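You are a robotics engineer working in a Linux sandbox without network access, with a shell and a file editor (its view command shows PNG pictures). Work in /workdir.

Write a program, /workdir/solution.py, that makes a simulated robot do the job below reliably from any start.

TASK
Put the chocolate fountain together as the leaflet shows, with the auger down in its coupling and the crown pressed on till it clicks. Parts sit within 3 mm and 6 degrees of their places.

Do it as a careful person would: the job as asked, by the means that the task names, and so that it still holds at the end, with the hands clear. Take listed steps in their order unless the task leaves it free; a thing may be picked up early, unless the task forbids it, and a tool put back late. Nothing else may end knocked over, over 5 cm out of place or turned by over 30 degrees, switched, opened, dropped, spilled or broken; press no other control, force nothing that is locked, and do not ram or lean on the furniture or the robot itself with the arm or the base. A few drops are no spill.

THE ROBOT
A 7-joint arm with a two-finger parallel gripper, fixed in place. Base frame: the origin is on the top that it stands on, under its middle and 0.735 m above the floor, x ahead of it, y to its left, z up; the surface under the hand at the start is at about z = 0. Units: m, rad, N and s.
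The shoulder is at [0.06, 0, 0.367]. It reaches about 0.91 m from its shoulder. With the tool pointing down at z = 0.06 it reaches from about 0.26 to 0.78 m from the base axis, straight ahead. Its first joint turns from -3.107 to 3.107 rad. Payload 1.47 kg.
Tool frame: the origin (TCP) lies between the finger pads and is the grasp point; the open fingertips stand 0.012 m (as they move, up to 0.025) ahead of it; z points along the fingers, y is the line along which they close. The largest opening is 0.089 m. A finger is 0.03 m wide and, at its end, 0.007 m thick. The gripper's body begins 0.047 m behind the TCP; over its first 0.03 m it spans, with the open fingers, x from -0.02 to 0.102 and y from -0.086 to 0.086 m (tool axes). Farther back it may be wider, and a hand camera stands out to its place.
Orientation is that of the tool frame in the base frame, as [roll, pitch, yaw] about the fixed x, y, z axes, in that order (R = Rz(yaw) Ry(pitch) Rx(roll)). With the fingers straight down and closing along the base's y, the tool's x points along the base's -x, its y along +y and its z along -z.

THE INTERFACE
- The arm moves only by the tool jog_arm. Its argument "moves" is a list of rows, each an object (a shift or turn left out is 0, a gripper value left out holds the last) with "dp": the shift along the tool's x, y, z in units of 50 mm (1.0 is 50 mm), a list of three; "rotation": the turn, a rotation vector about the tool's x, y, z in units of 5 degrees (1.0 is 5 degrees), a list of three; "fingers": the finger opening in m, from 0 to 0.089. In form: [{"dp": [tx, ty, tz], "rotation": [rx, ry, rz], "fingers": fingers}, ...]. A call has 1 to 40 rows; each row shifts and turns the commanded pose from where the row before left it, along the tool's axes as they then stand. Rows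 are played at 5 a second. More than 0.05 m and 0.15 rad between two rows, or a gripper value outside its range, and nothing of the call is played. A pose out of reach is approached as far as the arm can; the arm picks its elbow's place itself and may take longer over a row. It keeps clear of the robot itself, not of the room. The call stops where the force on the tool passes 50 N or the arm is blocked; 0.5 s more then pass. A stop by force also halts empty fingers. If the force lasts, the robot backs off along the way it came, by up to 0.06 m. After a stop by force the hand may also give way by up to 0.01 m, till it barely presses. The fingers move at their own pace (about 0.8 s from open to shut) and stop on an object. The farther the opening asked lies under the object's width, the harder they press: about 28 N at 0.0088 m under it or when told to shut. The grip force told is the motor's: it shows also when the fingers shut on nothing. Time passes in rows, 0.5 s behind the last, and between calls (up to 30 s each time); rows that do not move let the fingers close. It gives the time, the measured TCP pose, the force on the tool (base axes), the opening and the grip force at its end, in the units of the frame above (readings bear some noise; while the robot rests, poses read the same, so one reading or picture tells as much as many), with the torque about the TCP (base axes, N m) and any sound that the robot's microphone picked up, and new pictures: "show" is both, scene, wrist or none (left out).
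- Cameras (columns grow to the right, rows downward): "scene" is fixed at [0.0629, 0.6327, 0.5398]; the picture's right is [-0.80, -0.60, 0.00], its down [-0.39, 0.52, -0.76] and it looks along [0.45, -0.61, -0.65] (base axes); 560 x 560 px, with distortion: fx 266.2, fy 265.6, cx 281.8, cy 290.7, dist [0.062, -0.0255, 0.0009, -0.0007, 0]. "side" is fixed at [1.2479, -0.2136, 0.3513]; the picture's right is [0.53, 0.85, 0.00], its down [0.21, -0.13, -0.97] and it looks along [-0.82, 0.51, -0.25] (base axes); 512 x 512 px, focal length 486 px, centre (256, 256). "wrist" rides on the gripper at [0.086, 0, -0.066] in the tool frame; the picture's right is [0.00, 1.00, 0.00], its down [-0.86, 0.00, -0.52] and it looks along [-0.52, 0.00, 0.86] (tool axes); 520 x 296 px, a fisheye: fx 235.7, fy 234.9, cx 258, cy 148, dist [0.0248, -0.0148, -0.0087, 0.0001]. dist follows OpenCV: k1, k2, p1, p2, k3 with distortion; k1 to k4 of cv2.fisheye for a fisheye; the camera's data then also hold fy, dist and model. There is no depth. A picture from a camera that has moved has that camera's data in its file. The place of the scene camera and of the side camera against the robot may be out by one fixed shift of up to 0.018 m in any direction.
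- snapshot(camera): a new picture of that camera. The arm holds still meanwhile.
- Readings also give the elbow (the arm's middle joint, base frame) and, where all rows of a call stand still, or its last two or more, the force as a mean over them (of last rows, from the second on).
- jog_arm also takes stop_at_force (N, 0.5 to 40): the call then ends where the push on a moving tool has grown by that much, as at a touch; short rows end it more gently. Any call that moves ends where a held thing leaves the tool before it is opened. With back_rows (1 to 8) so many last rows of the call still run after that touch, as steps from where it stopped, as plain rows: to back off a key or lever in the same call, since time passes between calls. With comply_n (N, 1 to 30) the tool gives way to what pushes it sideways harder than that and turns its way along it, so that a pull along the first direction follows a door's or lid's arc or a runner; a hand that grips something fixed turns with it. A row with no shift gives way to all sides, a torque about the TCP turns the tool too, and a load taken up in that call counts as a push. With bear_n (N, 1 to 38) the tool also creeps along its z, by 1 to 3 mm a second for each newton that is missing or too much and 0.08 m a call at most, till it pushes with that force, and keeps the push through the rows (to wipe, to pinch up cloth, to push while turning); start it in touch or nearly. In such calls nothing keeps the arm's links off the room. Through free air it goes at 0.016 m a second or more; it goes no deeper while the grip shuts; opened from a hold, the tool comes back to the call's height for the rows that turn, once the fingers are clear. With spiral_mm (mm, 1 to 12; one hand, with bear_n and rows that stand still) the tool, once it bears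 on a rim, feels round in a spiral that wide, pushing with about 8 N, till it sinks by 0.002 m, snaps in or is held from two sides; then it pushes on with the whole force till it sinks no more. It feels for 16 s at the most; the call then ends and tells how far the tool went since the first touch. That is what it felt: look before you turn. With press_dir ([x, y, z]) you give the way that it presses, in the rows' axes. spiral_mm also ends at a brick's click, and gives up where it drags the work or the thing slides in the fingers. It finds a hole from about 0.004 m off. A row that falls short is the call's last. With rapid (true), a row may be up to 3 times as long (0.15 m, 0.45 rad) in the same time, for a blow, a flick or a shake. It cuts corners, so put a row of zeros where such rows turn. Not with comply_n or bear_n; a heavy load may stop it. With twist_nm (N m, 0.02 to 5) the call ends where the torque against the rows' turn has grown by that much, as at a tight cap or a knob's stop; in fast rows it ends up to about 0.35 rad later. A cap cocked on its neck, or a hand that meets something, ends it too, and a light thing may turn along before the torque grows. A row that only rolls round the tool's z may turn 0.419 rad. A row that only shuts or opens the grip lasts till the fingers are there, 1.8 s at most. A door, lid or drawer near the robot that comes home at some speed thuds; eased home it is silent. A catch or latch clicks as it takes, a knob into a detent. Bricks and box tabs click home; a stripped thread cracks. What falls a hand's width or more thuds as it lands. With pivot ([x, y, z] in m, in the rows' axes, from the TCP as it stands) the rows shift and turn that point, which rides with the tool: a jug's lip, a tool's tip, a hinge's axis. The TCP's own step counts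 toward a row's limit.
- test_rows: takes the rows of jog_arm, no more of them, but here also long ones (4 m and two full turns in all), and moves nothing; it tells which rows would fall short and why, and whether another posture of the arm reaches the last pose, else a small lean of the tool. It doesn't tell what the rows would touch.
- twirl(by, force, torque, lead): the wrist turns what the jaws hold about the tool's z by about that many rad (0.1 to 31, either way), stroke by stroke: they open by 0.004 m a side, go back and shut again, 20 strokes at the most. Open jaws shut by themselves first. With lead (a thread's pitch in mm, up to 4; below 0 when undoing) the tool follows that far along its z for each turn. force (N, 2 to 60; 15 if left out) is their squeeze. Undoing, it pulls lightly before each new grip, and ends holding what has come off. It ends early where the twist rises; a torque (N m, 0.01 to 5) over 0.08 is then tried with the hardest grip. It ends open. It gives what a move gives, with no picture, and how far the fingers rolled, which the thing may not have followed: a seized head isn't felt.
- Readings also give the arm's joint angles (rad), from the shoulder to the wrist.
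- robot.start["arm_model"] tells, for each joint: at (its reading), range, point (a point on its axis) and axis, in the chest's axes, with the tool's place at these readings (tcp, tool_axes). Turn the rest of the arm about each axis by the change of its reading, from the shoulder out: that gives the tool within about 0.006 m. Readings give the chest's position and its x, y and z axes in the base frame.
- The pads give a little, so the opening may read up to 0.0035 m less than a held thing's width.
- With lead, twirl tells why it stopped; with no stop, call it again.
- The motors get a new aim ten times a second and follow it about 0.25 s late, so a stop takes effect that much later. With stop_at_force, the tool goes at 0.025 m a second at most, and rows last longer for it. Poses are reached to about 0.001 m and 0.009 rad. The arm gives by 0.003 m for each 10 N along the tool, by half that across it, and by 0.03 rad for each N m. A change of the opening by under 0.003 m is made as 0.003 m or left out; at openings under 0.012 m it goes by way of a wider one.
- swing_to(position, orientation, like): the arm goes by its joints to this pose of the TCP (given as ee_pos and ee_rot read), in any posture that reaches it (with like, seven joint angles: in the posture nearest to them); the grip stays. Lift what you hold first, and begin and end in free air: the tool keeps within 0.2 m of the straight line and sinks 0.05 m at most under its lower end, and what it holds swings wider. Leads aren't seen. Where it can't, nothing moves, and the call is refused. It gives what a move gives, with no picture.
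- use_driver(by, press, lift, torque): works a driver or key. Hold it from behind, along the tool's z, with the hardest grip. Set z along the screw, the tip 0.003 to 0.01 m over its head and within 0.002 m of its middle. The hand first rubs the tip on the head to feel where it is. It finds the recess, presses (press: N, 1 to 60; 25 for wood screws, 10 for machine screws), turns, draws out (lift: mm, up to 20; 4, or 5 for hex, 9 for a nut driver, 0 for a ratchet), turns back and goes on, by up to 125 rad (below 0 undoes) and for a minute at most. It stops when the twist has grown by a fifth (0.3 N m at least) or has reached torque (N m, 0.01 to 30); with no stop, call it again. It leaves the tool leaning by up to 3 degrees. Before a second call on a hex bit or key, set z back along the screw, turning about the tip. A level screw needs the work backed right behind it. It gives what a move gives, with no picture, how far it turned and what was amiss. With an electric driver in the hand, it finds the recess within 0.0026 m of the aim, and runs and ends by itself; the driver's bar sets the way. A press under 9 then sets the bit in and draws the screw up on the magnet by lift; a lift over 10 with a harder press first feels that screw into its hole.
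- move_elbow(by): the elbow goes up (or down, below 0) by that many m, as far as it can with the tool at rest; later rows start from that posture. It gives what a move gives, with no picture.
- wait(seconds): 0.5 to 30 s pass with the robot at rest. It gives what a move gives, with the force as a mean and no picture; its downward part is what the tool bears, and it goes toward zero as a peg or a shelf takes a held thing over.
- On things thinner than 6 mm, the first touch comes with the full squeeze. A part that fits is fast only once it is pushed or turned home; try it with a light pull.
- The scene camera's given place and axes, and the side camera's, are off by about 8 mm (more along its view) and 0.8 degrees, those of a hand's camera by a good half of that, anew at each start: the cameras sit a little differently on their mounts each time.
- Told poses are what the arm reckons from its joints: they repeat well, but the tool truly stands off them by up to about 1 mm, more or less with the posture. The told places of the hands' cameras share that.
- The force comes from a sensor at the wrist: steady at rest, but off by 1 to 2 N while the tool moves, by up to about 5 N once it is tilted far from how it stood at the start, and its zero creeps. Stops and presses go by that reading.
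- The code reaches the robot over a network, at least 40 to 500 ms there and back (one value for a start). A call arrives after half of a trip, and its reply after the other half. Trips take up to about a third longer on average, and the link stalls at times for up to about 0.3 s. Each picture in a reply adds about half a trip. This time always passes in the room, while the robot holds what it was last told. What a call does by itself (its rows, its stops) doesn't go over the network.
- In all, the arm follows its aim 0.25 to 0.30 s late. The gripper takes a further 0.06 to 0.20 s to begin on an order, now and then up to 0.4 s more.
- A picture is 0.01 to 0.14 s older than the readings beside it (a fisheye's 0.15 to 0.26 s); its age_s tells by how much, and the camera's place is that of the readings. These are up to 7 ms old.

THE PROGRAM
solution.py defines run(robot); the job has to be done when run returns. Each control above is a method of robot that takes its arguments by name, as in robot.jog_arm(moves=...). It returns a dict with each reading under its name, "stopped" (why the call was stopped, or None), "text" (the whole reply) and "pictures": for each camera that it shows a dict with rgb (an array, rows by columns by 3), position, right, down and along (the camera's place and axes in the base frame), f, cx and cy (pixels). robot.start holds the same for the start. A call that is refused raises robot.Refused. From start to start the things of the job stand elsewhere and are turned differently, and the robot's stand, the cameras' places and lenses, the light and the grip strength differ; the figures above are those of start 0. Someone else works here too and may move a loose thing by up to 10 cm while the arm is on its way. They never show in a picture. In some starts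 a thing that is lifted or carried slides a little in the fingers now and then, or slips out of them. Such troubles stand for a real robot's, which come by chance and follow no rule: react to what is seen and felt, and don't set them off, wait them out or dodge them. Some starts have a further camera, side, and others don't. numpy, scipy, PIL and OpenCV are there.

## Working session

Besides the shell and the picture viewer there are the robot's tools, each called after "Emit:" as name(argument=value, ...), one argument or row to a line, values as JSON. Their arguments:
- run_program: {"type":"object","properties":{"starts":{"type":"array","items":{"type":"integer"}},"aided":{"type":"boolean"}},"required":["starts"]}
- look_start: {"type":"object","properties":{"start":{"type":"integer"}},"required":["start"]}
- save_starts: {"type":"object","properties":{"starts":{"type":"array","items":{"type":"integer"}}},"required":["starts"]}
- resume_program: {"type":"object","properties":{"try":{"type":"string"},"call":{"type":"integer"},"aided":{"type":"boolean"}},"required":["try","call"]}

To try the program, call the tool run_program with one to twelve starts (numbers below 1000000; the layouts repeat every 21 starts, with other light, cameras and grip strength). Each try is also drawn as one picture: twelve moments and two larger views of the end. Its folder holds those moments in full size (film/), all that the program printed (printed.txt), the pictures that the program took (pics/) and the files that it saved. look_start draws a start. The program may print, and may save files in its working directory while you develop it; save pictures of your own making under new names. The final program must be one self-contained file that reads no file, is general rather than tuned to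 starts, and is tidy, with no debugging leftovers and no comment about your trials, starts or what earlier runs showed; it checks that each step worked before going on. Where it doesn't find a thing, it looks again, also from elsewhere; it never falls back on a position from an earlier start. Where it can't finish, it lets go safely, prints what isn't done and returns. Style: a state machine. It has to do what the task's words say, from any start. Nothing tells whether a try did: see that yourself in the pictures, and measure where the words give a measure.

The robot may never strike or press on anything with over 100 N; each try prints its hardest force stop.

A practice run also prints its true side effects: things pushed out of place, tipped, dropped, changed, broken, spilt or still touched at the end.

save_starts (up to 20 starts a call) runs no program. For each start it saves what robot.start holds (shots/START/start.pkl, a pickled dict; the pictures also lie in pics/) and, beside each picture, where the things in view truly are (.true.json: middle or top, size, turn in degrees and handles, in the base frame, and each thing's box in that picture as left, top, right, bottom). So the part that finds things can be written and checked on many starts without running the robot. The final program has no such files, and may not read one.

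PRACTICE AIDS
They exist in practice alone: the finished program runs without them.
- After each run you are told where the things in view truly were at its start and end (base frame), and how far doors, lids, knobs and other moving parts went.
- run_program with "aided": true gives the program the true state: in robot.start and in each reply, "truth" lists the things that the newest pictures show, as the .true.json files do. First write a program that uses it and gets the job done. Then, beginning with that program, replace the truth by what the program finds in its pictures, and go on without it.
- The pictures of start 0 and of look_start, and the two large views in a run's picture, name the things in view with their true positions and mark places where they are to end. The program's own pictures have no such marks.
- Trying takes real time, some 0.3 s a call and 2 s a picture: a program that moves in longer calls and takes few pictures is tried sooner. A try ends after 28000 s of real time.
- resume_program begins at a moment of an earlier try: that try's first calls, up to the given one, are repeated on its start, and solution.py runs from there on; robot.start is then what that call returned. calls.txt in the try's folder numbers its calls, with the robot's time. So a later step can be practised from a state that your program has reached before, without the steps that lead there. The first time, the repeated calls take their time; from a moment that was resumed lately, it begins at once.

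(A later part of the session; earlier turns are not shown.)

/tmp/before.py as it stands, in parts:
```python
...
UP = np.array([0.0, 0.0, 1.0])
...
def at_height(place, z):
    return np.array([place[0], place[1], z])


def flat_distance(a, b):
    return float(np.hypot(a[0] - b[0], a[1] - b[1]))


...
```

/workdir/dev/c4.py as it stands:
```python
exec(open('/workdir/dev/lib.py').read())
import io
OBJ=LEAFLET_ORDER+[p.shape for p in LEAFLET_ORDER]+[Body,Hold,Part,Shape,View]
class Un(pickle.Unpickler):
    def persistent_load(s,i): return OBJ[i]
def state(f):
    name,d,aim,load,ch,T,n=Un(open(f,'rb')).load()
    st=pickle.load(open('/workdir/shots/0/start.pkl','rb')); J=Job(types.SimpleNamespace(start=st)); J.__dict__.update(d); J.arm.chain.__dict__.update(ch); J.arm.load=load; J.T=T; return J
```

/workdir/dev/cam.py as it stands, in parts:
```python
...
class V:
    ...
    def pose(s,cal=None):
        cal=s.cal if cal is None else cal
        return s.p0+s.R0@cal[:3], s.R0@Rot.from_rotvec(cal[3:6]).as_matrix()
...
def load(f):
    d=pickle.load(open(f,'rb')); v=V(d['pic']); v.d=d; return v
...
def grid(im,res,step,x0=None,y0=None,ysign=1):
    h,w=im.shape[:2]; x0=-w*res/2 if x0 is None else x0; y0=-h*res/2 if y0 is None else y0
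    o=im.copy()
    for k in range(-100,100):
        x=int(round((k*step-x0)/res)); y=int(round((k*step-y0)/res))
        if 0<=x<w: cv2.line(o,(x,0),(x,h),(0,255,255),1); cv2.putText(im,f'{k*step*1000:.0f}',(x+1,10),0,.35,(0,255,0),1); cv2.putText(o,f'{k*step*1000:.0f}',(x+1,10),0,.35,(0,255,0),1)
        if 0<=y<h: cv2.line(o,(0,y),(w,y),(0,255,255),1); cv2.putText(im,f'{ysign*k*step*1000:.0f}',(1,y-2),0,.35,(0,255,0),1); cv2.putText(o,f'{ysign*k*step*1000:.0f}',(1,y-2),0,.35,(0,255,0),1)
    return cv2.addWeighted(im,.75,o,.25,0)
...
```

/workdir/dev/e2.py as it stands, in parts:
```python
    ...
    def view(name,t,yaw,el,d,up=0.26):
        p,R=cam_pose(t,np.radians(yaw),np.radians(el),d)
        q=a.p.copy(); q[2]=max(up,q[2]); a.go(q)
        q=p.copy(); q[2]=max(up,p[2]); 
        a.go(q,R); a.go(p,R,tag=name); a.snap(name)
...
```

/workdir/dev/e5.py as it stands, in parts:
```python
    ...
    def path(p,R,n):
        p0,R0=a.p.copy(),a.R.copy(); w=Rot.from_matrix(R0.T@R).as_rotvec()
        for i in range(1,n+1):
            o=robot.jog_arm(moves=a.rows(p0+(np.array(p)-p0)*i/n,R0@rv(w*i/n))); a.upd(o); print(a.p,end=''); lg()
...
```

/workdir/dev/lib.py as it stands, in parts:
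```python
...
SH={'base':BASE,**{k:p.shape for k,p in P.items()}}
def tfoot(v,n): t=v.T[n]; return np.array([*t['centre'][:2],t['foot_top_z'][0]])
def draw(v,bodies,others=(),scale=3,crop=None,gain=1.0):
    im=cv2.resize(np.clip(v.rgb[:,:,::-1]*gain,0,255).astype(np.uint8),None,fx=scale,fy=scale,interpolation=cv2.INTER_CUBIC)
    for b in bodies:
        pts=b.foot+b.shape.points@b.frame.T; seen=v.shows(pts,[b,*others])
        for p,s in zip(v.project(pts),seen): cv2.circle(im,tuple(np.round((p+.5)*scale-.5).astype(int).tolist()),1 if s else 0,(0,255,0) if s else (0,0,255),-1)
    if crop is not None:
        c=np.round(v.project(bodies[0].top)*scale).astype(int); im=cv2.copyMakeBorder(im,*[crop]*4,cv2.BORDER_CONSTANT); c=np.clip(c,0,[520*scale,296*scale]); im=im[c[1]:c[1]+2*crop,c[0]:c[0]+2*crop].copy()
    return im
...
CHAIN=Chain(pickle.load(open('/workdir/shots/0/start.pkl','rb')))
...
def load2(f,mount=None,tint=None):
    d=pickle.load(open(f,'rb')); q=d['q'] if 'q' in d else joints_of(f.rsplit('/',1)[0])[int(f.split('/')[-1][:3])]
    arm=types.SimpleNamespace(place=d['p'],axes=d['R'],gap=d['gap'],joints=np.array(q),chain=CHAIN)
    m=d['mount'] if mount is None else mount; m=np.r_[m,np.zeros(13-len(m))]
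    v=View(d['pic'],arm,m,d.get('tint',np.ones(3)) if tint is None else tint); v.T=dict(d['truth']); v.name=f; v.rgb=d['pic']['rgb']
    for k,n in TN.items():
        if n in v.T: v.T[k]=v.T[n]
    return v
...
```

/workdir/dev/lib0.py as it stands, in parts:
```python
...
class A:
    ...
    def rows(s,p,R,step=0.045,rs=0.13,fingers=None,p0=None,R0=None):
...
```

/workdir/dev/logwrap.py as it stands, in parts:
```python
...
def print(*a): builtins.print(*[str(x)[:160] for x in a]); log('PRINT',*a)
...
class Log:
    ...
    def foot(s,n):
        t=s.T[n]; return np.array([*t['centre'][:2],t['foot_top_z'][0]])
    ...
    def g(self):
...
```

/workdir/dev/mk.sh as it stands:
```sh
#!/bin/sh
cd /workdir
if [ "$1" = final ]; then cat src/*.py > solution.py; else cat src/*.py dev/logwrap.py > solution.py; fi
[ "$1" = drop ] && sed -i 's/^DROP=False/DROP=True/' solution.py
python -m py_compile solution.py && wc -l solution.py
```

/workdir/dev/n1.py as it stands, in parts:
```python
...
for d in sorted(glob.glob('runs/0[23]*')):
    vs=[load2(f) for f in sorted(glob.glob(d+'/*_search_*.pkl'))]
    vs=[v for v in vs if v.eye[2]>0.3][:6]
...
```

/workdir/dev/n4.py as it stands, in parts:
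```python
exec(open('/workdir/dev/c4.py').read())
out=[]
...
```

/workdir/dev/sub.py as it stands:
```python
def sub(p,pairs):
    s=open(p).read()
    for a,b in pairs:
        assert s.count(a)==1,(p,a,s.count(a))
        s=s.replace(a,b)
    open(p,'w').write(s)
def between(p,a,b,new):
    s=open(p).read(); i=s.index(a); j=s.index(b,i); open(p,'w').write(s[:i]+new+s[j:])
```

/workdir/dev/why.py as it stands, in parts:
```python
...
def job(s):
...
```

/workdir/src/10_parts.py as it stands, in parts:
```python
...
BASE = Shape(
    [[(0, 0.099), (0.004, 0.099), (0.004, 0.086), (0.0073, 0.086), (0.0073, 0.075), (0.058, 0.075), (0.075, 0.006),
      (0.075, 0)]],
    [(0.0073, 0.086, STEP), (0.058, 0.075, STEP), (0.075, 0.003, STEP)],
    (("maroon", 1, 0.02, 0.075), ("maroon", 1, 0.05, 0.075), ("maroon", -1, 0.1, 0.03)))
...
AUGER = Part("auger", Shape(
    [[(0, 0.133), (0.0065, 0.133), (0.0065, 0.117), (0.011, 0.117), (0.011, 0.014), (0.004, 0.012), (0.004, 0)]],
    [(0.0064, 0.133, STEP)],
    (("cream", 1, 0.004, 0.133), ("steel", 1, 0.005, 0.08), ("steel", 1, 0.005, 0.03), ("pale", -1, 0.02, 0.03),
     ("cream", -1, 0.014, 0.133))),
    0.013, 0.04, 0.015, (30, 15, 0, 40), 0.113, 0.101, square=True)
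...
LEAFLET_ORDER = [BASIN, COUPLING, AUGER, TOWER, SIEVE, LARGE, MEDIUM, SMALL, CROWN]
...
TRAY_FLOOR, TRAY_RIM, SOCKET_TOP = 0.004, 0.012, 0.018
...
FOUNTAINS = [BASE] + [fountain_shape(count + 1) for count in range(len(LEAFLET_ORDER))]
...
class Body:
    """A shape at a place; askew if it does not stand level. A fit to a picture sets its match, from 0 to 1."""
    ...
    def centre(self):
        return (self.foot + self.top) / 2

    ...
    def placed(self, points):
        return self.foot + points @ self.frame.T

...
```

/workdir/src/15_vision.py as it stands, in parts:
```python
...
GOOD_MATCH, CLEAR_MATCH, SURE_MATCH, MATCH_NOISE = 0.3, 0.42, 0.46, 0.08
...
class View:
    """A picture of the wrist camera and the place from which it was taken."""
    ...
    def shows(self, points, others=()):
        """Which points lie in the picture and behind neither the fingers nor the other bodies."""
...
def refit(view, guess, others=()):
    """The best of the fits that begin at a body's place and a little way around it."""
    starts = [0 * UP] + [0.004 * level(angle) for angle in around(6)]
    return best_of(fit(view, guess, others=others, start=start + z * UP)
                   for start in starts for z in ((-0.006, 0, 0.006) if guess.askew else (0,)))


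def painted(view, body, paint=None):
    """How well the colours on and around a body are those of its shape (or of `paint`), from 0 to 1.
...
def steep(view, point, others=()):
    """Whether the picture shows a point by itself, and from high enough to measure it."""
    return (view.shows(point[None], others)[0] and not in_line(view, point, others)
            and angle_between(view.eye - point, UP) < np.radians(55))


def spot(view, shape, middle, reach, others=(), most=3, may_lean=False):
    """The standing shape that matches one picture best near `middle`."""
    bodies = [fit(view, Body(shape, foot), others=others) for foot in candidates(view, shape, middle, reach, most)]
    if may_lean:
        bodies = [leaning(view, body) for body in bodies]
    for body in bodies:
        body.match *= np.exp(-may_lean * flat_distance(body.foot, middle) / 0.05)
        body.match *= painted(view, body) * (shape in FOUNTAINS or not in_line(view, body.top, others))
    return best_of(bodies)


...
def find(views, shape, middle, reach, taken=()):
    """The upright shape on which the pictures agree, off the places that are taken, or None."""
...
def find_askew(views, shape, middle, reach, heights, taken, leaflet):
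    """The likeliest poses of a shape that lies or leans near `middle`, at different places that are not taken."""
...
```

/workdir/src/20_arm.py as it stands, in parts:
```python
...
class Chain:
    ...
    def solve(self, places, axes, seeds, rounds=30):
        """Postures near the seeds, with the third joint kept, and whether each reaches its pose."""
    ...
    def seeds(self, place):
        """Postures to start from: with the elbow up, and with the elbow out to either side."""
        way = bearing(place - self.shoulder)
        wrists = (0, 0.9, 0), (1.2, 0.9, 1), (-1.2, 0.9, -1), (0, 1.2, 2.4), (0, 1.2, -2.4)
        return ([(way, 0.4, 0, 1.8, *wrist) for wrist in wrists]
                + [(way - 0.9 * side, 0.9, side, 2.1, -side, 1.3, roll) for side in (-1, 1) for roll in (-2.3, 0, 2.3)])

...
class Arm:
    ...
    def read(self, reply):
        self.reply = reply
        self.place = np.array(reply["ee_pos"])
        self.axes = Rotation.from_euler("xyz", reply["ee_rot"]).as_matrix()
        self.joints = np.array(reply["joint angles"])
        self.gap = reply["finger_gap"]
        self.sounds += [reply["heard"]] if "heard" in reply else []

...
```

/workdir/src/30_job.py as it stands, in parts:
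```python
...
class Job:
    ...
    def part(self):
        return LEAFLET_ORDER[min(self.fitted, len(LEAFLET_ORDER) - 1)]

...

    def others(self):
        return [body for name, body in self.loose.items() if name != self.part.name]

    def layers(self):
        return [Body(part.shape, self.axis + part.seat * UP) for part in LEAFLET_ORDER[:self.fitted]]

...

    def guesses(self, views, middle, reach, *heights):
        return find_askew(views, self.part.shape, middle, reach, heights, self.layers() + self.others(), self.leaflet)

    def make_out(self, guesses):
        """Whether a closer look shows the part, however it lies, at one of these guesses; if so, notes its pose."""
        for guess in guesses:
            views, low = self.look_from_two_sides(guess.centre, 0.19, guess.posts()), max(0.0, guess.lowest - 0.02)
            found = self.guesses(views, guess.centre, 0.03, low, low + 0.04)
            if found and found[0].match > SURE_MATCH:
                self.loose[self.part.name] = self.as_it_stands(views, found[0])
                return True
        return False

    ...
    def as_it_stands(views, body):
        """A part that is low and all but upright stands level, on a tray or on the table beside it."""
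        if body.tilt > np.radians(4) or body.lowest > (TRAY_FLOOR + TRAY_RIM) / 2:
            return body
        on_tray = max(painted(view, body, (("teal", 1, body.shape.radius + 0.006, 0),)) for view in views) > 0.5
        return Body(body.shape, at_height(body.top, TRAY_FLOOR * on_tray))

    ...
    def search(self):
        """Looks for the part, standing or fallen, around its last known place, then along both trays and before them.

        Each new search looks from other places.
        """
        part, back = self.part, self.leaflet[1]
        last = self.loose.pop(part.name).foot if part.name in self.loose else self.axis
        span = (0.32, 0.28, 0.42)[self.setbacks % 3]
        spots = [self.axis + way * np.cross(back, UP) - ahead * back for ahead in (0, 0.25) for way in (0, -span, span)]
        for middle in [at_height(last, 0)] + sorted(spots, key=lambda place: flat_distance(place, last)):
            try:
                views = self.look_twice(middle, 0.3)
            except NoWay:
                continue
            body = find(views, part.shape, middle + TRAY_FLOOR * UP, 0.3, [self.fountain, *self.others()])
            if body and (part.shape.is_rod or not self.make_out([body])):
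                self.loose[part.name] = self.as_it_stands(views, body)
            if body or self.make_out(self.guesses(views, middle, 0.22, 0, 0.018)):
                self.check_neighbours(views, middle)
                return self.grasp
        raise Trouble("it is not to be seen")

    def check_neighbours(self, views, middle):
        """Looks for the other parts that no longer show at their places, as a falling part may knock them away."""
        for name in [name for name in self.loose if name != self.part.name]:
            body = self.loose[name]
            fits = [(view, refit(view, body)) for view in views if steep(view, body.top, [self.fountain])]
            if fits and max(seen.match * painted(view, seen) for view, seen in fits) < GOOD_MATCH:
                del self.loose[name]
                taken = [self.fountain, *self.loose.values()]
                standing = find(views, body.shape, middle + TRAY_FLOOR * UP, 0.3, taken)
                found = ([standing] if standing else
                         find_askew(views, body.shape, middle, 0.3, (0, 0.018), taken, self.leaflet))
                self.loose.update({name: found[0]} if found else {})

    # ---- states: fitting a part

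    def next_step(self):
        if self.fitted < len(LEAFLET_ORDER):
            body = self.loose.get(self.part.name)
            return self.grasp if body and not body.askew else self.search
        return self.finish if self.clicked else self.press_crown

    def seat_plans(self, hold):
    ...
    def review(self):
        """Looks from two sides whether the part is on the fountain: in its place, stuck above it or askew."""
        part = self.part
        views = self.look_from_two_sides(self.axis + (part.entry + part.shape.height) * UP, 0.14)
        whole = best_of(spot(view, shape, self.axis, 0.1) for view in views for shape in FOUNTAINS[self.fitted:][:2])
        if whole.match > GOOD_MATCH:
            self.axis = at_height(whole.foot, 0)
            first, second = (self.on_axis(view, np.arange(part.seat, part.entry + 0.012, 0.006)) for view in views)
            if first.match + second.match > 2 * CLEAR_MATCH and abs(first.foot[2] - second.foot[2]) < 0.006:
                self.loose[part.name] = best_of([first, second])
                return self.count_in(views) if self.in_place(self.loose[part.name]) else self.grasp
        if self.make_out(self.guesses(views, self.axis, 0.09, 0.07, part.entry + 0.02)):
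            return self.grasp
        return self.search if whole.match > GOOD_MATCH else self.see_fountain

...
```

```bash
cd /workdir && cat dev/lib.py dev/res.sh; cat runs/038_start200/pics/090_wrist.json; ls runs/039_start200 | head -40; grep -n "ERR\|EVENT" runs/039_start200/log.txt | head -12 | cut -c1-600; grep -c . runs/038_start200/calls.txt; grep snapshot runs/038_start200/calls.txt | tr '\n' ';'
```

```text
import glob,pickle,time,sys
for _f in sorted(glob.glob('/workdir/src/*.py')): exec(compile(open(_f).read(),_f,'exec'))
sys.path.insert(0,'/workdir'); from mont import mont
np.set_printoptions(precision=2,suppress=True,linewidth=200)
P=dict(basin=BASIN,coupling=COUPLING,auger=AUGER,tower=TOWER,sieve=SIEVE,large=LARGE,medium=MEDIUM,small=SMALL,crown=CROWN)
SH={'base':BASE,**{k:p.shape for k,p in P.items()}}
def tfoot(v,n): t=v.T[n]; return np.array([*t['centre'][:2],t['foot_top_z'][0]])
def draw(v,bodies,others=(),scale=3,crop=None,gain=1.0):
    im=cv2.resize(np.clip(v.rgb[:,:,::-1]*gain,0,255).astype(np.uint8),None,fx=scale,fy=scale,interpolation=cv2.INTER_CUBIC)
    for b in bodies:
        pts=b.foot+b.shape.points@b.frame.T; seen=v.shows(pts,[b,*others])
        for p,s in zip(v.project(pts),seen): cv2.circle(im,tuple(np.round((p+.5)*scale-.5).astype(int).tolist()),1 if s else 0,(0,255,0) if s else (0,0,255),-1)
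    if crop is not None:
        c=np.round(v.project(bodies[0].top)*scale).astype(int); im=cv2.copyMakeBorder(im,*[crop]*4,cv2.BORDER_CONSTANT); c=np.clip(c,0,[520*scale,296*scale]); im=im[c[1]:c[1]+2*crop,c[0]:c[0]+2*crop].copy()
    return im
TN={'coupling':'drive coupling','sieve':'lump sieve','large':'large tier','medium':'medium tier','small':'small tier'}
import re,types,functools
CHAIN=Chain(pickle.load(open('/workdir/shots/0/start.pkl','rb')))
@functools.cache
def joints_of(d):
    Q={}; q=np.zeros(7)
    for l in open(d+'/log.txt'):
        m=re.match(r"  #(\d+) swing \((\[.*?\])",l)
        if m: q=eval(m[2])
        m=re.match(r"  #(\d+) snap",l)
        if m: Q[int(m[1])]=q
    return Q
def load2(f,mount=None,tint=None):
    d=pickle.load(open(f,'rb')); q=d['q'] if 'q' in d else joints_of(f.rsplit('/',1)[0])[int(f.split('/')[-1][:3])]
    arm=types.SimpleNamespace(place=d['p'],axes=d['R'],gap=d['gap'],joints=np.array(q),chain=CHAIN)
    m=d['mount'] if mount is None else mount; m=np.r_[m,np.zeros(13-len(m))]
    v=View(d['pic'],arm,m,d.get('tint',np.ones(3)) if tint is None else tint); v.T=dict(d['truth']); v.name=f; v.rgb=d['pic']['rgb']
    for k,n in TN.items():
        if n in v.T: v.T[k]=v.T[n]
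    return v
def label(im,t): cv2.putText(im,t,(4,16),0,0.5,(0,255,255),1); return im
def grid(ims,cols,out='/tmp/a.png'):
    ims=list(ims)+[0*ims[0]]*(-len(ims)%cols); cv2.imwrite(out,np.vstack([np.hstack(ims[i:i+cols]) for i in range(0,len(ims),cols)]))
#!/bin/sh
cd /workdir; dev/mk.sh; python - "$1" <<'X'
import sys,base64
s=open('solution.py').read().replace('RESUME=None','RESUME='+repr(base64.b64encode(open(sys.argv[1],'rb').read())));open('solution.py','w').write(s)
X
{"position": [0.2748, -0.0405, 0.331], "right": [1.0, -0.0006, -0.0029], "down": [-0.0006, -1.0, 0.0033], "along": [-0.0029, -0.0033, -1.0], "f": 235.7, "cx": 258.0, "cy": 148.0, "fy": 234.9, "dist": [0.0248, -0.0148, -0.0087, 0.0001], "model": "fisheye", "age_s": 0.198}006_survey_basin.pkl
010_survey_basin.pkl
013_survey_basin.pkl
016_survey_basin.pkl
019_see_fountain_basin.pkl
023_see_fountain_basin.pkl
027_see_fountain_basin.pkl
034_grasp_basin.pkl
038_grasp_basin.pkl
042_grasp_basin.pkl
045_lift_basin.pkl
051_carry_basin.pkl
060_inspect_basin.pkl
067_grasp_coupling.pkl
071_grasp_coupling.pkl
076_grasp_coupling.pkl
079_lift_coupling.pkl
085_carry_coupling.pkl
094_inspect_coupling.pkl
099_grasp_auger.pkl
103_grasp_auger.pkl
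107_grasp_auger.pkl
110_lift_auger.pkl
115_carry_auger.pkl
125_inspect_auger.pkl
130_grasp_tower.pkl
134_grasp_tower.pkl
138_grasp_tower.pkl
141_lift_tower.pkl
146_carry_tower.pkl
154_inspect_tower.pkl
160_grasp_sieve.pkl
164_grasp_sieve.pkl
168_grasp_sieve.pkl
171_lift_sieve.pkl
176_carry_sieve.pkl
184_inspect_sieve.pkl
191_grasp_large.pkl
195_grasp_large.pkl
199_grasp_large.pkl
18:  ERR survey basin axis [-1.0, -1.7] {'basin': [0.7, -0.6], 'large tier': [1.4, -0.9], 'medium tier': [0.8, -3.5], 'lump sieve': [0.5, -1.0], 'small tier': [1.5, -0.8], 'crown': [0.4, -2.2], 'tower': [0.7, 0.1], 'auger': [1.4, 0.9], 'drive coupling': [0.9, 0.0]} mount [3.7, -3.6, 0.6, -4.5, -9.1, -1.2, 0.1, 0.4, -0.5, 0.4, 0.4, -1.3, 0.3]
31:  ERR see_fountain basin axis [0.1, -1.1] {'basin': [-0.4, -0.8], 'large tier': [0.6, -0.0], 'medium tier': [0.0, 0.4], 'lump sieve': [0.2, 0.3], 'small tier': [0.5, 0.1], 'crown': [0.3, 0.1], 'tower': [-0.3, -0.6], 'auger': [-2.8, -3.8], 'drive coupling': [0.4, -0.5]} mount [0.9, -1.2, 1.9, 0.6, -4.8, -4.0, 0.3, -0.3, -0.1, -0.0, 0.9, 0.3, -0.0] turn -0.4
47:  ERR grasp basin axis [0.1, -1.1] held [-0.1, -0.1, -0.0] tilt 0
52:  ERR lift basin axis [0.1, -1.1] held [0.7, -0.0, -0.6] tilt 0
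60:  ERR carry basin axis [0.1, -1.1] held [0.8, -0.1, -0.2] tilt 0
68:  ERR seat basin axis [0.1, -1.1]
72:  ERR inspect basin axis [0.4, -1.1] foot [0.0, -1.0, 75.0] tilt 0
89:  ERR grasp drive coupling axis [0.4, -1.1] held [-0.3, 0.3, 0.0] tilt 0 sq 0.4
94:  ERR lift drive coupling axis [0.4, -1.1] held [0.1, 0.5, -0.2] tilt 0 sq 0.4
102:  ERR carry drive coupling axis [0.9, -1.5] held [1.0, -0.3, -0.2] tilt 0 sq 0.6
110:  ERR seat drive coupling axis [0.9, -1.5]
114:  ERR inspect drive coupling axis [0.3, -1.1] foot [0.0, 0.0, 87.0] tilt 0
151
6 7.8 s snapshot;10 13.8 s snapshot;13 21.4 s snapshot;16 24.9 s snapshot;19 58.3 s snapshot;23 67.0 s snapshot;27 75.7 s snapshot;34 89.1 s snapshot;38 95.0 s snapshot;42 98.5 s snapshot;45 100.9 s snapshot;51 107.2 s snapshot;59 117.4 s snapshot;65 125.7 s snapshot;69 130.7 s snapshot;75 138.1 s snapshot;78 145.9 s snapshot;84 183.0 s snapshot;87 190.5 s snapshot;93 199.3 s snapshot;96 206.8 s snapshot;102 215.0 s snapshot;105 222.5 s snapshot;111 230.6 s snapshot;114 238.2 s snapshot;120 246.6 s snapshot;123 254.1 s snapshot;129 262.5 s snapshot;132 270.0 s snapshot;138 278.8 s snapshot;141 286.3 s snapshot;147 294.7 s snapshot;150 302.2 s snapshot;
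```

```bash
cd /workdir && cat > dev/p2.py <<'E'
exec(open('dev/why.py').read().split("if __name__")[0])
from PIL import Image
def raw(run,n,mount,tint):
    j=json.load(open(f'{run}/pics/{n:03d}_wrist.json')); j['rgb']=np.array(Image.open(f'{run}/pics/{n:03d}_wrist.png').convert('RGB'))
    d=pickle.load(open('runs/039_start200/067_grasp_coupling.pkl','rb')); p=d['pic']
    C=d['R'].T@np.column_stack([p[k] for k in('right','down','along')]); e=d['R'].T@(np.array(p['position'])-d['p'])
    R=Rotation.from_matrix(np.column_stack([j[k] for k in('right','down','along')])@C.T).as_matrix(); pl=np.array(j['position'])-R@e
    sd=np.array(CHAIN.seeds(pl)); q,g=CHAIN.solve(np.tile(pl,(len(sd),1)),np.tile(R,(len(sd),1,1)),sd,60)
    v=View(j,types.SimpleNamespace(place=pl,axes=R,gap=0.089,joints=q[g.argmax()],chain=CHAIN),mount,tint); v.rgb=j['rgb']; return v
if __name__=='__main__':
    d=pickle.load(open('runs/039_start200/067_grasp_coupling.pkl','rb'))
    J=job(11); J.loose.pop('basin'); J.fitted=1
    J.loose['drive coupling'].foot=np.array([0.351,-0.049,0.004])
    vs=[raw('runs/038_start200',n,d['mount'],d['tint']) for n in (90,94)]
    for off in ([0,0,0],[-.0028,-.0038,0]):
        b=Body(AUGER.shape,np.array([0.404,-0.006,0.004])+off)
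        for v in vs:
            s=refit(v,b); print(off,steep(v,b.top,[J.fountain]),s.match,painted(v,s),1000*(s.foot-[0.404,-0.006,0.004]))
    for n,b in J.loose.items():
        print(n,[(steep(v,b.top,[J.fountain]),round(refit(v,b).match,2),round(painted(v,refit(v,b)),2)) for v in vs])
    J.loose['auger'].foot+=[-.0028,-.0038,0]
    J.check_neighbours(vs,np.array([0.275,-0.005,0]))
    for n,b in J.loose.items(): print(n,b.foot.round(3).tolist(),b.askew,np.degrees(b.tilt),b.match)
    grid([draw(v,list(J.loose.values()),scale=2) for v in vs],1)
E
OMP_NUM_THREADS=1 python dev/p2.py
```

```text
[0, 0, 0] True 0.7494693078805981 1.0 [0.86 0.28 0.  ]
[0, 0, 0] True 0.758402452984943 1.0 [0.28 0.11 0.  ]
[-0.0028, -0.0038, 0] True 0.7311556146352477 1.0 [0.77 0.18 0.  ]
[-0.0028, -0.0038, 0] True 0.7531276019353248 1.0 [ 0.18 -0.04  0.  ]
drive coupling [(np.True_, 0.66, 1.0), (np.True_, 0.71, 1.0)]
auger [(np.True_, 0.76, 1.0), (np.True_, 0.77, 1.0)]
tower [(np.True_, 0.5, 1.0), (np.True_, 0.47, 1.0)]
lump sieve [(np.False_, 0.0, np.float64(0.0)), (np.False_, 0.0, np.float64(0.0))]
large tier [(np.False_, 0.34, np.float64(0.0)), (np.True_, 0.47, np.float64(0.5))]
medium tier [(np.False_, 0.0, np.float64(0.0)), (np.False_, 0.69, np.float64(0.0))]
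small tier [(np.False_, 0.0, np.float64(0.0)), (np.False_, 0.21, np.float64(0.0))]
crown [(np.False_, 0.0, np.float64(0.0)), (np.False_, 0.0, np.float64(0.0))]
drive coupling [0.351, -0.049, 0.004] False 0.0 0.0
auger [0.401, -0.01, 0.005] False 0.0 0.0
tower [0.461, 0.051, 0.004] False 0.0 0.0
lump sieve [0.675, -0.366, 0.004] False 0.0 0.0
medium tier [0.815, -0.324, 0.004] False 0.0 0.0
small tier [0.595, -0.296, 0.004] False 0.0 0.0
crown [0.746, -0.439, 0.004] False 0.0 0.0
large tier [0.535, -0.155, 0.062] True 56.37230643942641 0.43308458982184295
```

View /tmp/a.png

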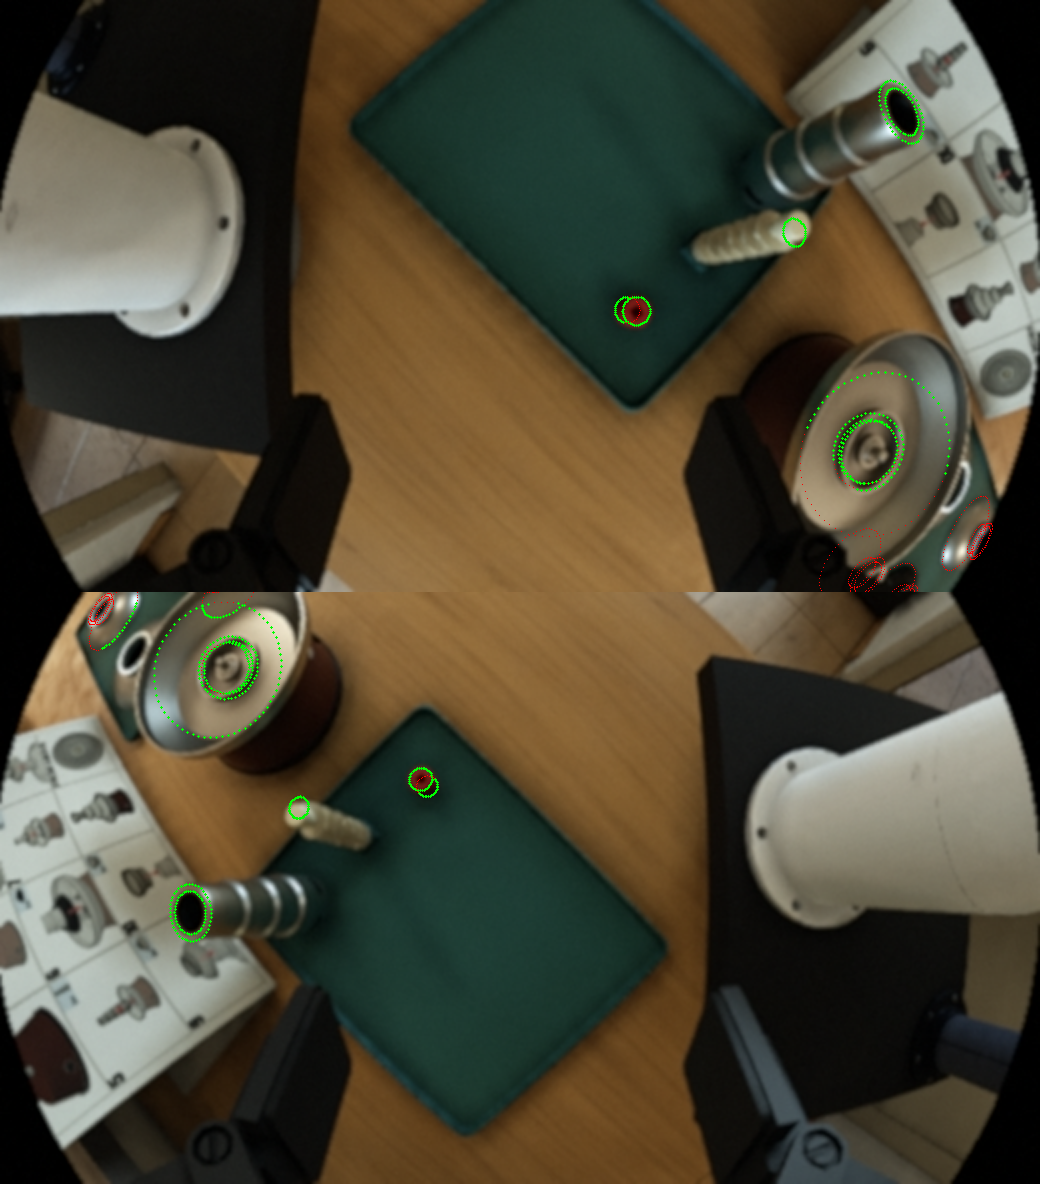

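```bash
cd /workdir && sed -n 146,230p src/10_parts.py; cat > dev/p3.py <<'E'
exec(open('dev/lib.py').read())
order=list(P); rows=[]
for d in sorted(glob.glob('runs/0[2-3]*')):
    fs=sorted(glob.glob(d+'/*_search_*.pkl'))[:6]
    for f in fs:
        try: v=load2(f)
        except Exception as e: continue
        if v.eye[2]<0.3 or 'base' not in v.T: continue
        cur=f.split('_')[-1][:-4]; k=order.index(cur); F=Body(FOUNTAINS[k],at_height(tfoot(v,'base'),0))
        L={n:Body(SH[n],tfoot(v,n)) for n in order[k+1:] if n in v.T and v.T[n]['tilt']<3}
        for n,b in L.items():
            if steep(v,b.top,[F]):
                s=refit(v,b); oth=[o for o in L.values() if o is not b]
                rows.append((f,n,s.match*painted(v,s),v.shows(b.placed(b.shape.points),[F,*oth]).mean(),flat_distance(v.eye,b.foot)))
pickle.dump(rows,open('/tmp/rows.pkl','wb'))
print(len(rows))
for r in sorted([r for r in rows if r[2]<0.3],key=lambda r:(r[1],r[3])): print(r[0][5:],r[1],'%.2f vis %.2f d %.2f'%r[2:])
E
OMP_NUM_THREADS=1 python dev/p3.py | head -120
```

```text
@dataclass
class Body:
    """A shape at a place; askew if it does not stand level. A fit to a picture sets its match, from 0 to 1."""
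    shape: Shape
    foot: np.ndarray
    up: np.ndarray = field(default_factory=UP.copy)
    match: float = 0.0
    askew: bool = False

    @property
    def frame(self):
        return tipping(UP, self.up)

    @property
    def top(self):
        return self.foot + self.shape.height * self.up

    @property
    def centre(self):
        return (self.foot + self.top) / 2

    @property
    def tilt(self):
        return angle_between(self.up, UP)

    @property
    def lowest(self):
        """The height of its lowest point."""
        return self.foot[2] + (np.vstack(self.shape.outlines) @ [-np.sin(self.tilt), self.up[2]]).min()

    def placed(self, points):
        return self.foot + points @ self.frame.T

    def marks(self, eye):
        """The marks of the edges that may show to an eye, in the body's axes."""
        shape, eye = self.shape, (eye - self.foot) @ self.frame
        near = np.linalg.norm(shape.points[:, 2:] * UP - eye, axis=1) < NEAR_BY
        marks = shape.marks[shape.marks[:, 6] != np.where(near, FAR_RIDGE, NEAR_STEP)]
        if not self.askew:
            return marks[marks[:, 2] < eye[2]]
        if shape.side_marks and angle_between(eye, UP) > np.radians(50):
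            marks = np.vstack([marks[marks[:, 6] == STEP], *shape.side_marks])
        return np.vstack([marks, shape.silhouette(eye)])

    def posts(self):
        """Upright cylinders (x, y, radius, foot, top) that cover the body."""
        radius, side = self.shape.radius, np.hypot(*self.up[:2])
        spine = np.linspace(self.foot, self.top, 1 + int(side * self.shape.height / 0.012))
        if len(spine) == 1:
            return [(*self.foot[:2], radius, self.foot[2] - side * radius, self.top[2] + side * radius)]
        return [(x, y, radius, 0.0, z + side * radius) for x, y, z in spine]

    def hides(self, eye, points):
        """Which of the points this body hides from an eye: their lines of sight cut one of its conical bands."""
        eye, points = (eye - self.foot) @ self.frame, (points - self.foot)[:, None] @ self.frame
        sight, (r, z, next_r, next_z) = eye - points, self.shape.bands.T
        rise = np.where(np.abs(sight[..., 2]) < 1e-5, 1e-5, sight[..., 2])
        slope = sight[..., :2] / rise[..., None]
        start, run = points[..., :2] + (z - points[..., 2])[..., None] * slope, (next_z - z)[:, None] * slope
        a, b = (run * run).sum(-1) - (next_r - r) ** 2, (start * run).sum(-1) - r * (next_r - r)
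        square = b * b - a * ((start * start).sum(-1) - r * r)
        on_band = (np.multiply.outer([-1, 1], np.sqrt(np.abs(square))) - b) / (a + 1e-18)
        on_sight = (z + on_band * (next_z - z) - points[..., 2]) / rise
        beyond = on_sight * np.linalg.norm(sight, axis=-1) > (0.005 if self.askew else 0.0015)
        return ((square > 0) & (on_band >= 0) & (on_band <= 1) & beyond & (on_sight < 1)).any((0, 2))
325
023_start68/078_search_coupling.pkl small 0.26 vis 0.66 d 0.39
```

```bash
cd /workdir && python - <<'E'
import sys; sys.path.insert(0,'/workdir/dev')
from sub import sub
sub('src/30_job.py',[
('''        """Looks for the other parts that no longer show at their places, as a falling part may knock them away."""
        for name in [name for name in self.loose if name != self.part.name]:
            body = self.loose[name]
            fits = [(view, refit(view, body)) for view in views if steep(view, body.top, [self.fountain])]
            if fits and max(seen.match * painted(view, seen) for view, seen in fits) < GOOD_MATCH:
                del self.loose[name]
                taken = [self.fountain, *self.loose.values()]
                standing = find(views, body.shape, middle + TRAY_FLOOR * UP, 0.3, taken)
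                found = ([standing] if standing else
                         find_askew(views, body.shape, middle, 0.3, (0, 0.018), taken, self.leaflet))
                self.loose.update({name: found[0]} if found else {})
''','''        """Looks for the other parts whose places are in full view and empty, as a falling part may knock them away."""
        for name in [name for name in self.loose if name != self.part.name]:
            body = self.loose[name]
            taken = [self.fountain, *(other for other in self.loose.values() if other is not body)]
            fits = [(view, refit(view, body)) for view in views if in_full_view(view, body, taken)]
            if fits and max(seen.match * painted(view, seen) for view, seen in fits) < GOOD_MATCH:
                del self.loose[name]
                standing = find(views, body.shape, middle + TRAY_FLOOR * UP, 0.3, taken)
                found = ([standing] if standing else
                         find_askew(views, body.shape, middle, 0.3, (0, 0.018), taken, self.leaflet))
                found = [guess for guess in found if flat_distance(guess.centre, self.axis) > BASE.radius]
                self.loose.update({name: found[0]} if found else {})
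''')])
sub('src/15_vision.py',[
('''def spot(view, shape''','''def in_full_view(view, body, others):
    return steep(view, body.top, others) and view.shows(body.placed(body.shape.points), others).mean() > 0.9


def spot(view, shape''')])
E
OMP_NUM_THREADS=1 python dev/p2.py | tail -9; grep -l "moved tower" runs/03[3-6]*/log.txt; grep -h "EVENT\|PRINT" runs/03[56]*/log.txt | cut -c1-200 | head -30; ls -d runs/03[56]*
```

```text
crown [(np.False_, 0.0, np.float64(0.0)), (np.False_, 0.0, np.float64(0.0))]
drive coupling [0.351, -0.049, 0.004] False 0.0 0.0
auger [0.401, -0.01, 0.005] False 0.0 0.0
tower [0.461, 0.051, 0.004] False 0.0 0.0
lump sieve [0.675, -0.366, 0.004] False 0.0 0.0
large tier [0.701, -0.225, 0.004] False 0.0 0.0
medium tier [0.815, -0.324, 0.004] False 0.0 0.0
small tier [0.595, -0.296, 0.004] False 0.0 0.0
crown [0.746, -0.439, 0.004] False 0.0 0.0
runs/034_start129/log.txt
PRINT search, tower: it is not to be seen
PRINT search, tower: it is not to be seen
PRINT search, tower: it is not to be seen
PRINT search, tower: it is not to be seen
PRINT search, tower: it is not to be seen
PRINT search, tower: it is not to be seen
PRINT search, tower: it is not to be seen
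PRINT search, tower: it is not to be seen
PRINT search, tower: it is not to be seen
PRINT Not done: the tower is not fitted, the lump sieve is not fitted, the large tier is not fitted, the medium tier is not fitted, the small tier is not fitted, the crown is not fitted
EVENT moved large tier 543 1411.4 [0.631, -0.154, 0.019] [0.622, -0.183, 0.019] -45.0 -45.0 0 tcp [0.6295, -0.1593, 0.0545]
PRINT grasp, large tier: it has moved
PRINT lift, crown: it is not in the fingers
PRINT The fountain is together and its crown has clicked.
runs/035_start129
runs/036_start129
```

```bash
cd /workdir && ls runs/034_start129 | grep "search" | head -8; ls runs/034_start129/*.st | head -5; ls runs/036_start129 | head -12; cat > dev/p4.py <<'E'
exec(open('dev/c4.py').read())
d='runs/034_start129'
st=sorted(glob.glob(d+'/state_*_search.st'),key=lambda f:int(f.split('_')[-2]))[0]; J=state(st); print(st,J.part.name)
vs=[load2(f) for f in sorted(glob.glob(d+'/*_search_*.pkl'))[:2]]
mid=at_height(J.loose[J.part.name].foot,0)
J.loose[J.part.name]=Body(J.part.shape,tfoot(vs[1],J.part.name))
J.check_neighbours(vs,mid)
for n,b in J.loose.items(): print(n,b.centre.round(3).tolist(),b.askew,round(np.degrees(b.tilt)),round(b.match,2),vs[1].T[n]['centre'],vs[1].T[n]['tilt'])
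E
OMP_NUM_THREADS=1 python dev/p4.py
```

```text
051_search_basin.pkl
054_search_basin.pkl
058_search_basin.pkl
064_search_basin.pkl
070_search_basin.pkl
073_search_basin.pkl
077_search_basin.pkl
083_search_basin.pkl
runs/034_start129/state_102_grasp.st
runs/034_start129/state_104_search.st
runs/034_start129/state_121_grasp.st
runs/034_start129/state_123_search.st
runs/034_start129/state_140_grasp.st
358_search_tower.pkl
361_search_tower.pkl
364_search_tower.pkl
369_search_tower.pkl
374_search_tower.pkl
378_search_tower.pkl
381_search_tower.pkl
385_search_tower.pkl
388_search_tower.pkl
392_search_tower.pkl
395_search_tower.pkl
400_search_tower.pkl
runs/034_start129/state_47_search.st basin
basin [0.42, 0.11, 0.031] False 0 0.0 [0.42, 0.11, 0.031] 0
large tier [0.631, -0.154, 0.019] False 0 0.54 [0.631, -0.154, 0.019] 0
medium tier [0.744, -0.253, 0.019] False 0 0.51 [0.744, -0.253, 0.019] 0
lump sieve [0.605, -0.295, 0.016] False 0 0.56 [0.605, -0.295, 0.017] 0
small tier [0.525, -0.225, 0.019] False 0 0.49 [0.525, -0.225, 0.019] 0
crown [0.676, -0.369, 0.018] False 0 0.69 [0.675, -0.368, 0.019] 0
auger [0.334, 0.064, 0.071] False 0 0.63 [0.334, 0.065, 0.071] 0
drive coupling [0.246, 0.013, 0.017] False 0 0.67 [0.245, 0.013, 0.017] 0
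tower [0.42, 0.106, 0.045] True 75 0.37 [0.233, 0.294, 0.03] 88
```

```bash
cd /workdir && python - <<'E'
import sys; sys.path.insert(0,'/workdir/dev')
from sub import sub
s=open('src/30_job.py').read()
a=s.index('    def check_neighbours'); b=s.index('    # ---- states: fitting a part')
s=s[:a]+'''    def check_neighbours(self, views, middle):
        """Looks for the other parts whose places are in full view and empty, as a falling part may knock them away."""
        for part in [part for part in LEAFLET_ORDER[self.fitted + 1:] if part.name in self.loose]:
            body, taken = self.loose[part.name], [self.fountain, *self.others(part)]
            fits = [(view, refit(view, body)) for view in views if in_full_view(view, body, taken)]
            if fits and max(seen.match * painted(view, seen) for view, seen in fits) < GOOD_MATCH:
                del self.loose[part.name]
                self.locate(part, views, middle)

'''+s[b:]
open('src/30_job.py','w').write(s)
sub('src/30_job.py',[
('''    def others(self):
        return [body for name, body in self.loose.items() if name != self.part.name]
''','''    def others(self, part=None):
        return [body for name, body in self.loose.items() if name != (part or self.part).name]
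'''),
('''    def guesses(self, views, middle, reach, *heights):
        return find_askew(views, self.part.shape, middle, reach, heights, self.layers() + self.others(), self.leaflet)

    def make_out(self, guesses):
''','''    def guesses(self, part, views, middle, reach, *heights):
        return find_askew(views, part.shape, middle, reach, heights, self.layers() + self.others(part), self.leaflet)

    def locate(self, part, views, middle):
        """Whether a part is on the table near `middle`, standing or fallen; if so, notes its pose."""
        body = find(views, part.shape, middle + TRAY_FLOOR * UP, 0.3, [self.fountain, *self.others(part)])
        if body is None:
            guesses = self.guesses(part, views, middle, 0.22, 0, 0.018)
            return self.make_out(part, [guess for guess in guesses if flat_distance(guess.centre, self.axis) > 0.07])
        if part.shape.is_rod or not self.make_out(part, [body]):
            self.loose[part.name] = self.as_it_stands(views, body)
        return True

    def make_out(self, part, guesses):
'''),
('''self.guesses(views, guess.centre, 0.03, low, low + 0.04)''','''self.guesses(part, views, guess.centre, 0.03, low, low + 0.04)'''),
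('''self.loose[self.part.name] = self.as_it_stands(views, found[0])''','''self.loose[part.name] = self.as_it_stands(views, found[0])'''),
('''            body = find(views, part.shape, middle + TRAY_FLOOR * UP, 0.3, [self.fountain, *self.others()])
            if body and (part.shape.is_rod or not self.make_out([body])):
                self.loose[part.name] = self.as_it_stands(views, body)
            if body or self.make_out(self.guesses(views, middle, 0.22, 0, 0.018)):
''','''            if self.locate(part, views, middle):
'''),
('''self.make_out(self.guesses(views, self.axis''','''self.make_out(part, self.guesses(part, views, self.axis'''),
])
E
grep -n "make_out\|guesses(" src/30_job.py; dev/mk.sh; awk 'length>120' src/*.py; grep -n "STATE\|EVENT\|PRINT" runs/034_start129/log.txt | sed -n 1,14p | cut -c1-220; dev/res.sh runs/034_start129/state_47_search.st
```

```text
192:    def guesses(self, part, views, middle, reach, *heights):
199:            guesses = self.guesses(part, views, middle, 0.22, 0, 0.018)
200:            return self.make_out(part, [guess for guess in guesses if flat_distance(guess.centre, self.axis) > 0.07])
201:        if part.shape.is_rod or not self.make_out(part, [body]):
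205:    def make_out(self, part, guesses):
209:            found = self.guesses(part, views, guess.centre, 0.03, low, low + 0.04)
776:        if self.make_out(part, self.guesses(part, views, self.axis, 0.09, 0.07, part.entry + 0.02)):
1928 solution.py
1:STATE survey basin t 0 # 0 cpu 1
17:STATE see_fountain basin t 28.0 # 14 cpu 37
30:STATE grasp basin t 83.0 # 25 cpu 43
46:STATE lift basin t 112.2 # 40 cpu 45
51:STATE carry basin t 115.6 # 43 cpu 45
52:EVENT inhand basin 44 118.5 [-2.4, 0.0, 2.9] tilt 0 [0.28, 0.252, 0.201] gap 0.0569 None
54:EVENT inhand basin 45 120.3 [-76.8, 28.3, 160.0] tilt 23 [0.426, 0.111, 0.042] gap 0.0461 the held thing left the tool; the commanded pose is now the measured one
55:EVENT moved tower 45 120.3 [0.39, 0.122, 0.084] [0.366, 0.234, 0.041] -45.0 -95.0 81 tcp [0.4115, 0.0909, 0.2348]
56:EVENT moved leaflet 45 120.3 [0.647, 0.105, 0.133] [0.65, 0.107, 0.133] -46.0 -47.0 0 tcp [0.4115, 0.0909, 0.2348]
59:PRINT carry, basin: a swing was stopped: the held thing left the tool; the commanded pose is now the measured one
60:STATE back_off basin t 120.3 # 45 cpu 46
61:EVENT moved basin 46 122.1 [0.426, 0.111, 0.042] [0.42, 0.11, 0.031] -160.0 -154.0 0 tcp [0.409, 0.0957, 0.2356]
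62:EVENT moved tower 46 122.1 [0.366, 0.234, 0.041] [0.235, 0.293, 0.03] -95.0 158.0 89 tcp [0.409, 0.0957, 0.2356]
66:STATE search basin t 123.4 # 47 cpu 46
1928 solution.py
```

Emit:
resume_program(
  try="034_start129",
  call=47,
  aided=true,
)

```text
start 129: the program ran to its end; ended at 1071 s after 491 calls; force stops 0; side effects: none; picture: runs/040_start129/film.png
truly, at the start (base frame, m): chocolate fountain base middle [0.438, -0.071, 0.05], turned -45.0 degrees; fountain basin middle [0.244, 0.19, 0.023], turned -45.0 degrees; drive coupling middle [0.245, 0.013, 0.017], turned 14.0 degrees; auger middle [0.334, 0.065, 0.071], turned -45.0 degrees; fountain tower middle [0.39, 0.122, 0.084], turned -45.0 degrees; lump sieve middle [0.605, -0.295, 0.017], turned -45.0 degrees; large tier middle [0.631, -0.154, 0.019], turned -45.0 degrees; medium tier middle [0.744, -0.253, 0.019], turned -45.0 degrees; small tier middle [0.525, -0.225, 0.019], turned -45.0 degrees; fountain crown middle [0.675, -0.368, 0.019], turned -45.0 degrees; basin tray middle [0.267, 0.139, 0.008], turned -45.0 degrees; chocolate fountain leaflet middle [0.647, 0.105, 0.133], turned -46.0 degrees
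truly, at the end (base frame, m): chocolate fountain base middle [0.438, -0.071, 0.05], turned -45.0 degrees; fountain basin middle [0.439, -0.071, 0.094], turned 21.0 degrees; drive coupling middle [0.438, -0.071, 0.1], turned -45.0 degrees; auger middle [0.439, -0.07, 0.168], turned -45.0 degrees; fountain tower middle [0.439, -0.072, 0.159], turned 85.0 degrees; lump sieve middle [0.439, -0.072, 0.092], turned 9.0 degrees; large tier middle [0.439, -0.072, 0.127], turned -35.0 degrees; medium tier middle [0.439, -0.072, 0.163], turned -35.0 degrees; small tier middle [0.439, -0.072, 0.199], turned -35.0 degrees; fountain crown middle [0.439, -0.072, 0.244], turned -27.0 degrees; chocolate fountain leaflet middle [0.65, 0.107, 0.133], turned -47.0 degrees; tier tray middle [0.648, -0.243, 0.006], turned -45.0 degrees; basin tray middle [0.266, 0.139, 0.008], turned -45.0 degrees
truly, parts that move: kitchen tap lever turns from 0 (shut) to 40 (open) degrees: -0 at the start, -0 to -0 on the way, -0 at the end
grasp, medium tier: it has moved
lift, small tier: a move was stopped: stopped in row 3: the held thing left the tool; the commanded pose is now the measured one
The fountain is together and its crown has clicked.
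```

```bash
cd /workdir && grep -n "STATE\|EVENT\|PRINT\|ERR search" runs/040_start129/log.txt | sed -n 1,48p | cut -c1-200; ls runs/040_start129 | grep search | tr '\n' ' '
```

```text
1:STATE search basin t 0 # 47 cpu 1
27:  ERR search basin axis [0.4, -0.3] seen [-0.4, -0.6, -0.1] tilt 0/0 m 0.86 True
28:STATE grasp basin t 205.5 # 72 cpu 42
42:STATE lift basin t 228.2 # 85 cpu 43
47:STATE carry basin t 231.7 # 88 cpu 43
54:STATE seat basin t 243.5 # 94 cpu 44
61:STATE inspect basin t 252.9 # 99 cpu 44
65:STATE grasp drive coupling t 254.3 # 101 cpu 44
81:STATE lift drive coupling t 277.5 # 116 cpu 47
86:STATE carry drive coupling t 280.9 # 119 cpu 47
94:STATE seat drive coupling t 290.3 # 126 cpu 47
103:STATE inspect drive coupling t 300.5 # 133 cpu 47
107:STATE grasp auger t 301.8 # 135 cpu 48
121:STATE lift auger t 319.8 # 148 cpu 48
126:STATE carry auger t 323.3 # 151 cpu 48
133:STATE seat auger t 332.9 # 157 cpu 49
142:STATE inspect auger t 343.5 # 164 cpu 49
146:STATE search tower t 345.0 # 166 cpu 49
226:  ERR search tower axis [0.8, 0.7] seen [0.6, 0.0, -0.6] tilt 88/88 m 0.66 True
227:STATE grasp tower t 577.5 # 245 cpu 130
243:STATE lift tower t 618.6 # 260 cpu 142
246:STATE put_back tower t 620.6 # 261 cpu 142
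256:STATE see_fountain tower t 636.9 # 269 cpu 143
264:STATE grasp tower t 647.0 # 275 cpu 143
278:STATE lift tower t 665.6 # 288 cpu 144
283:STATE carry tower t 669.0 # 291 cpu 144
290:STATE seat tower t 678.0 # 297 cpu 145
298:STATE inspect tower t 693.9 # 303 cpu 145
302:STATE grasp lump sieve t 695.2 # 305 cpu 145
318:STATE lift lump sieve t 719.5 # 320 cpu 146
323:STATE carry lump sieve t 723.1 # 323 cpu 146
330:STATE seat lump sieve t 731.9 # 329 cpu 146
338:STATE inspect lump sieve t 748.3 # 335 cpu 146
342:STATE grasp large tier t 749.8 # 337 cpu 147
358:STATE lift large tier t 771.1 # 352 cpu 148
363:STATE carry large tier t 774.6 # 355 cpu 148
370:STATE seat large tier t 782.8 # 361 cpu 148
379:STATE inspect large tier t 799.7 # 368 cpu 148
383:STATE grasp medium tier t 801.1 # 370 cpu 149
390:EVENT moved medium tier 378 814.1 [0.744, -0.253, 0.019] [0.677, -0.233, 0.019] -45.0 -47.0 0 tcp [0.7409, -0.2558, 0.0561]
395:PRINT grasp, medium tier: it has moved
396:STATE back_off medium tier t 815.5 # 380 cpu 150
400:STATE search medium tier t 818.9 # 382 cpu 150
416:  ERR search medium tier axis [1.0, -0.8] seen [0.2, -0.4, 0.0] tilt 0/0 m 0.00 False
417:STATE grasp medium tier t 849.0 # 397 cpu 156
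431:STATE lift medium tier t 870.1 # 410 cpu 157
436:STATE carry medium tier t 873.6 # 413 cpu 157
443:STATE seat medium tier t 883.3 # 419 cpu 159
051_search_basin.pkl 054_search_basin.pkl 058_search_basin.pkl 064_search_basin.pkl 067_search_basin.pkl 072_search_basin.pkl 170_search_tower.pkl 174_search_tower.pkl 177_search_tower.pkl 181_search_tower.pkl 184_search_tower.pkl 190_search_tower.pkl 194_search_tower.pkl 198_search_tower.pkl 201_search_tower.pkl 205_search_tower.pkl 210_search_tower.pkl 214_search_tower.pkl 218_search_tower.pkl 221_search_tower.pkl 224_search_tower.pkl 230_search_tower.pkl 235_search_tower.pkl 238_search_tower.pkl 241_search_tower.pkl 245_search_tower.pkl 386_search_medium.pkl 389_search_medium.pkl 392_search_medium.pkl 397_search_medium.pkl 449_search_small.pkl 452_search_small.pkl 455_search_small.pkl 460_search_small.pkl state_166_search.st state_382_search.st state_445_search.st state_47_search.st 
```

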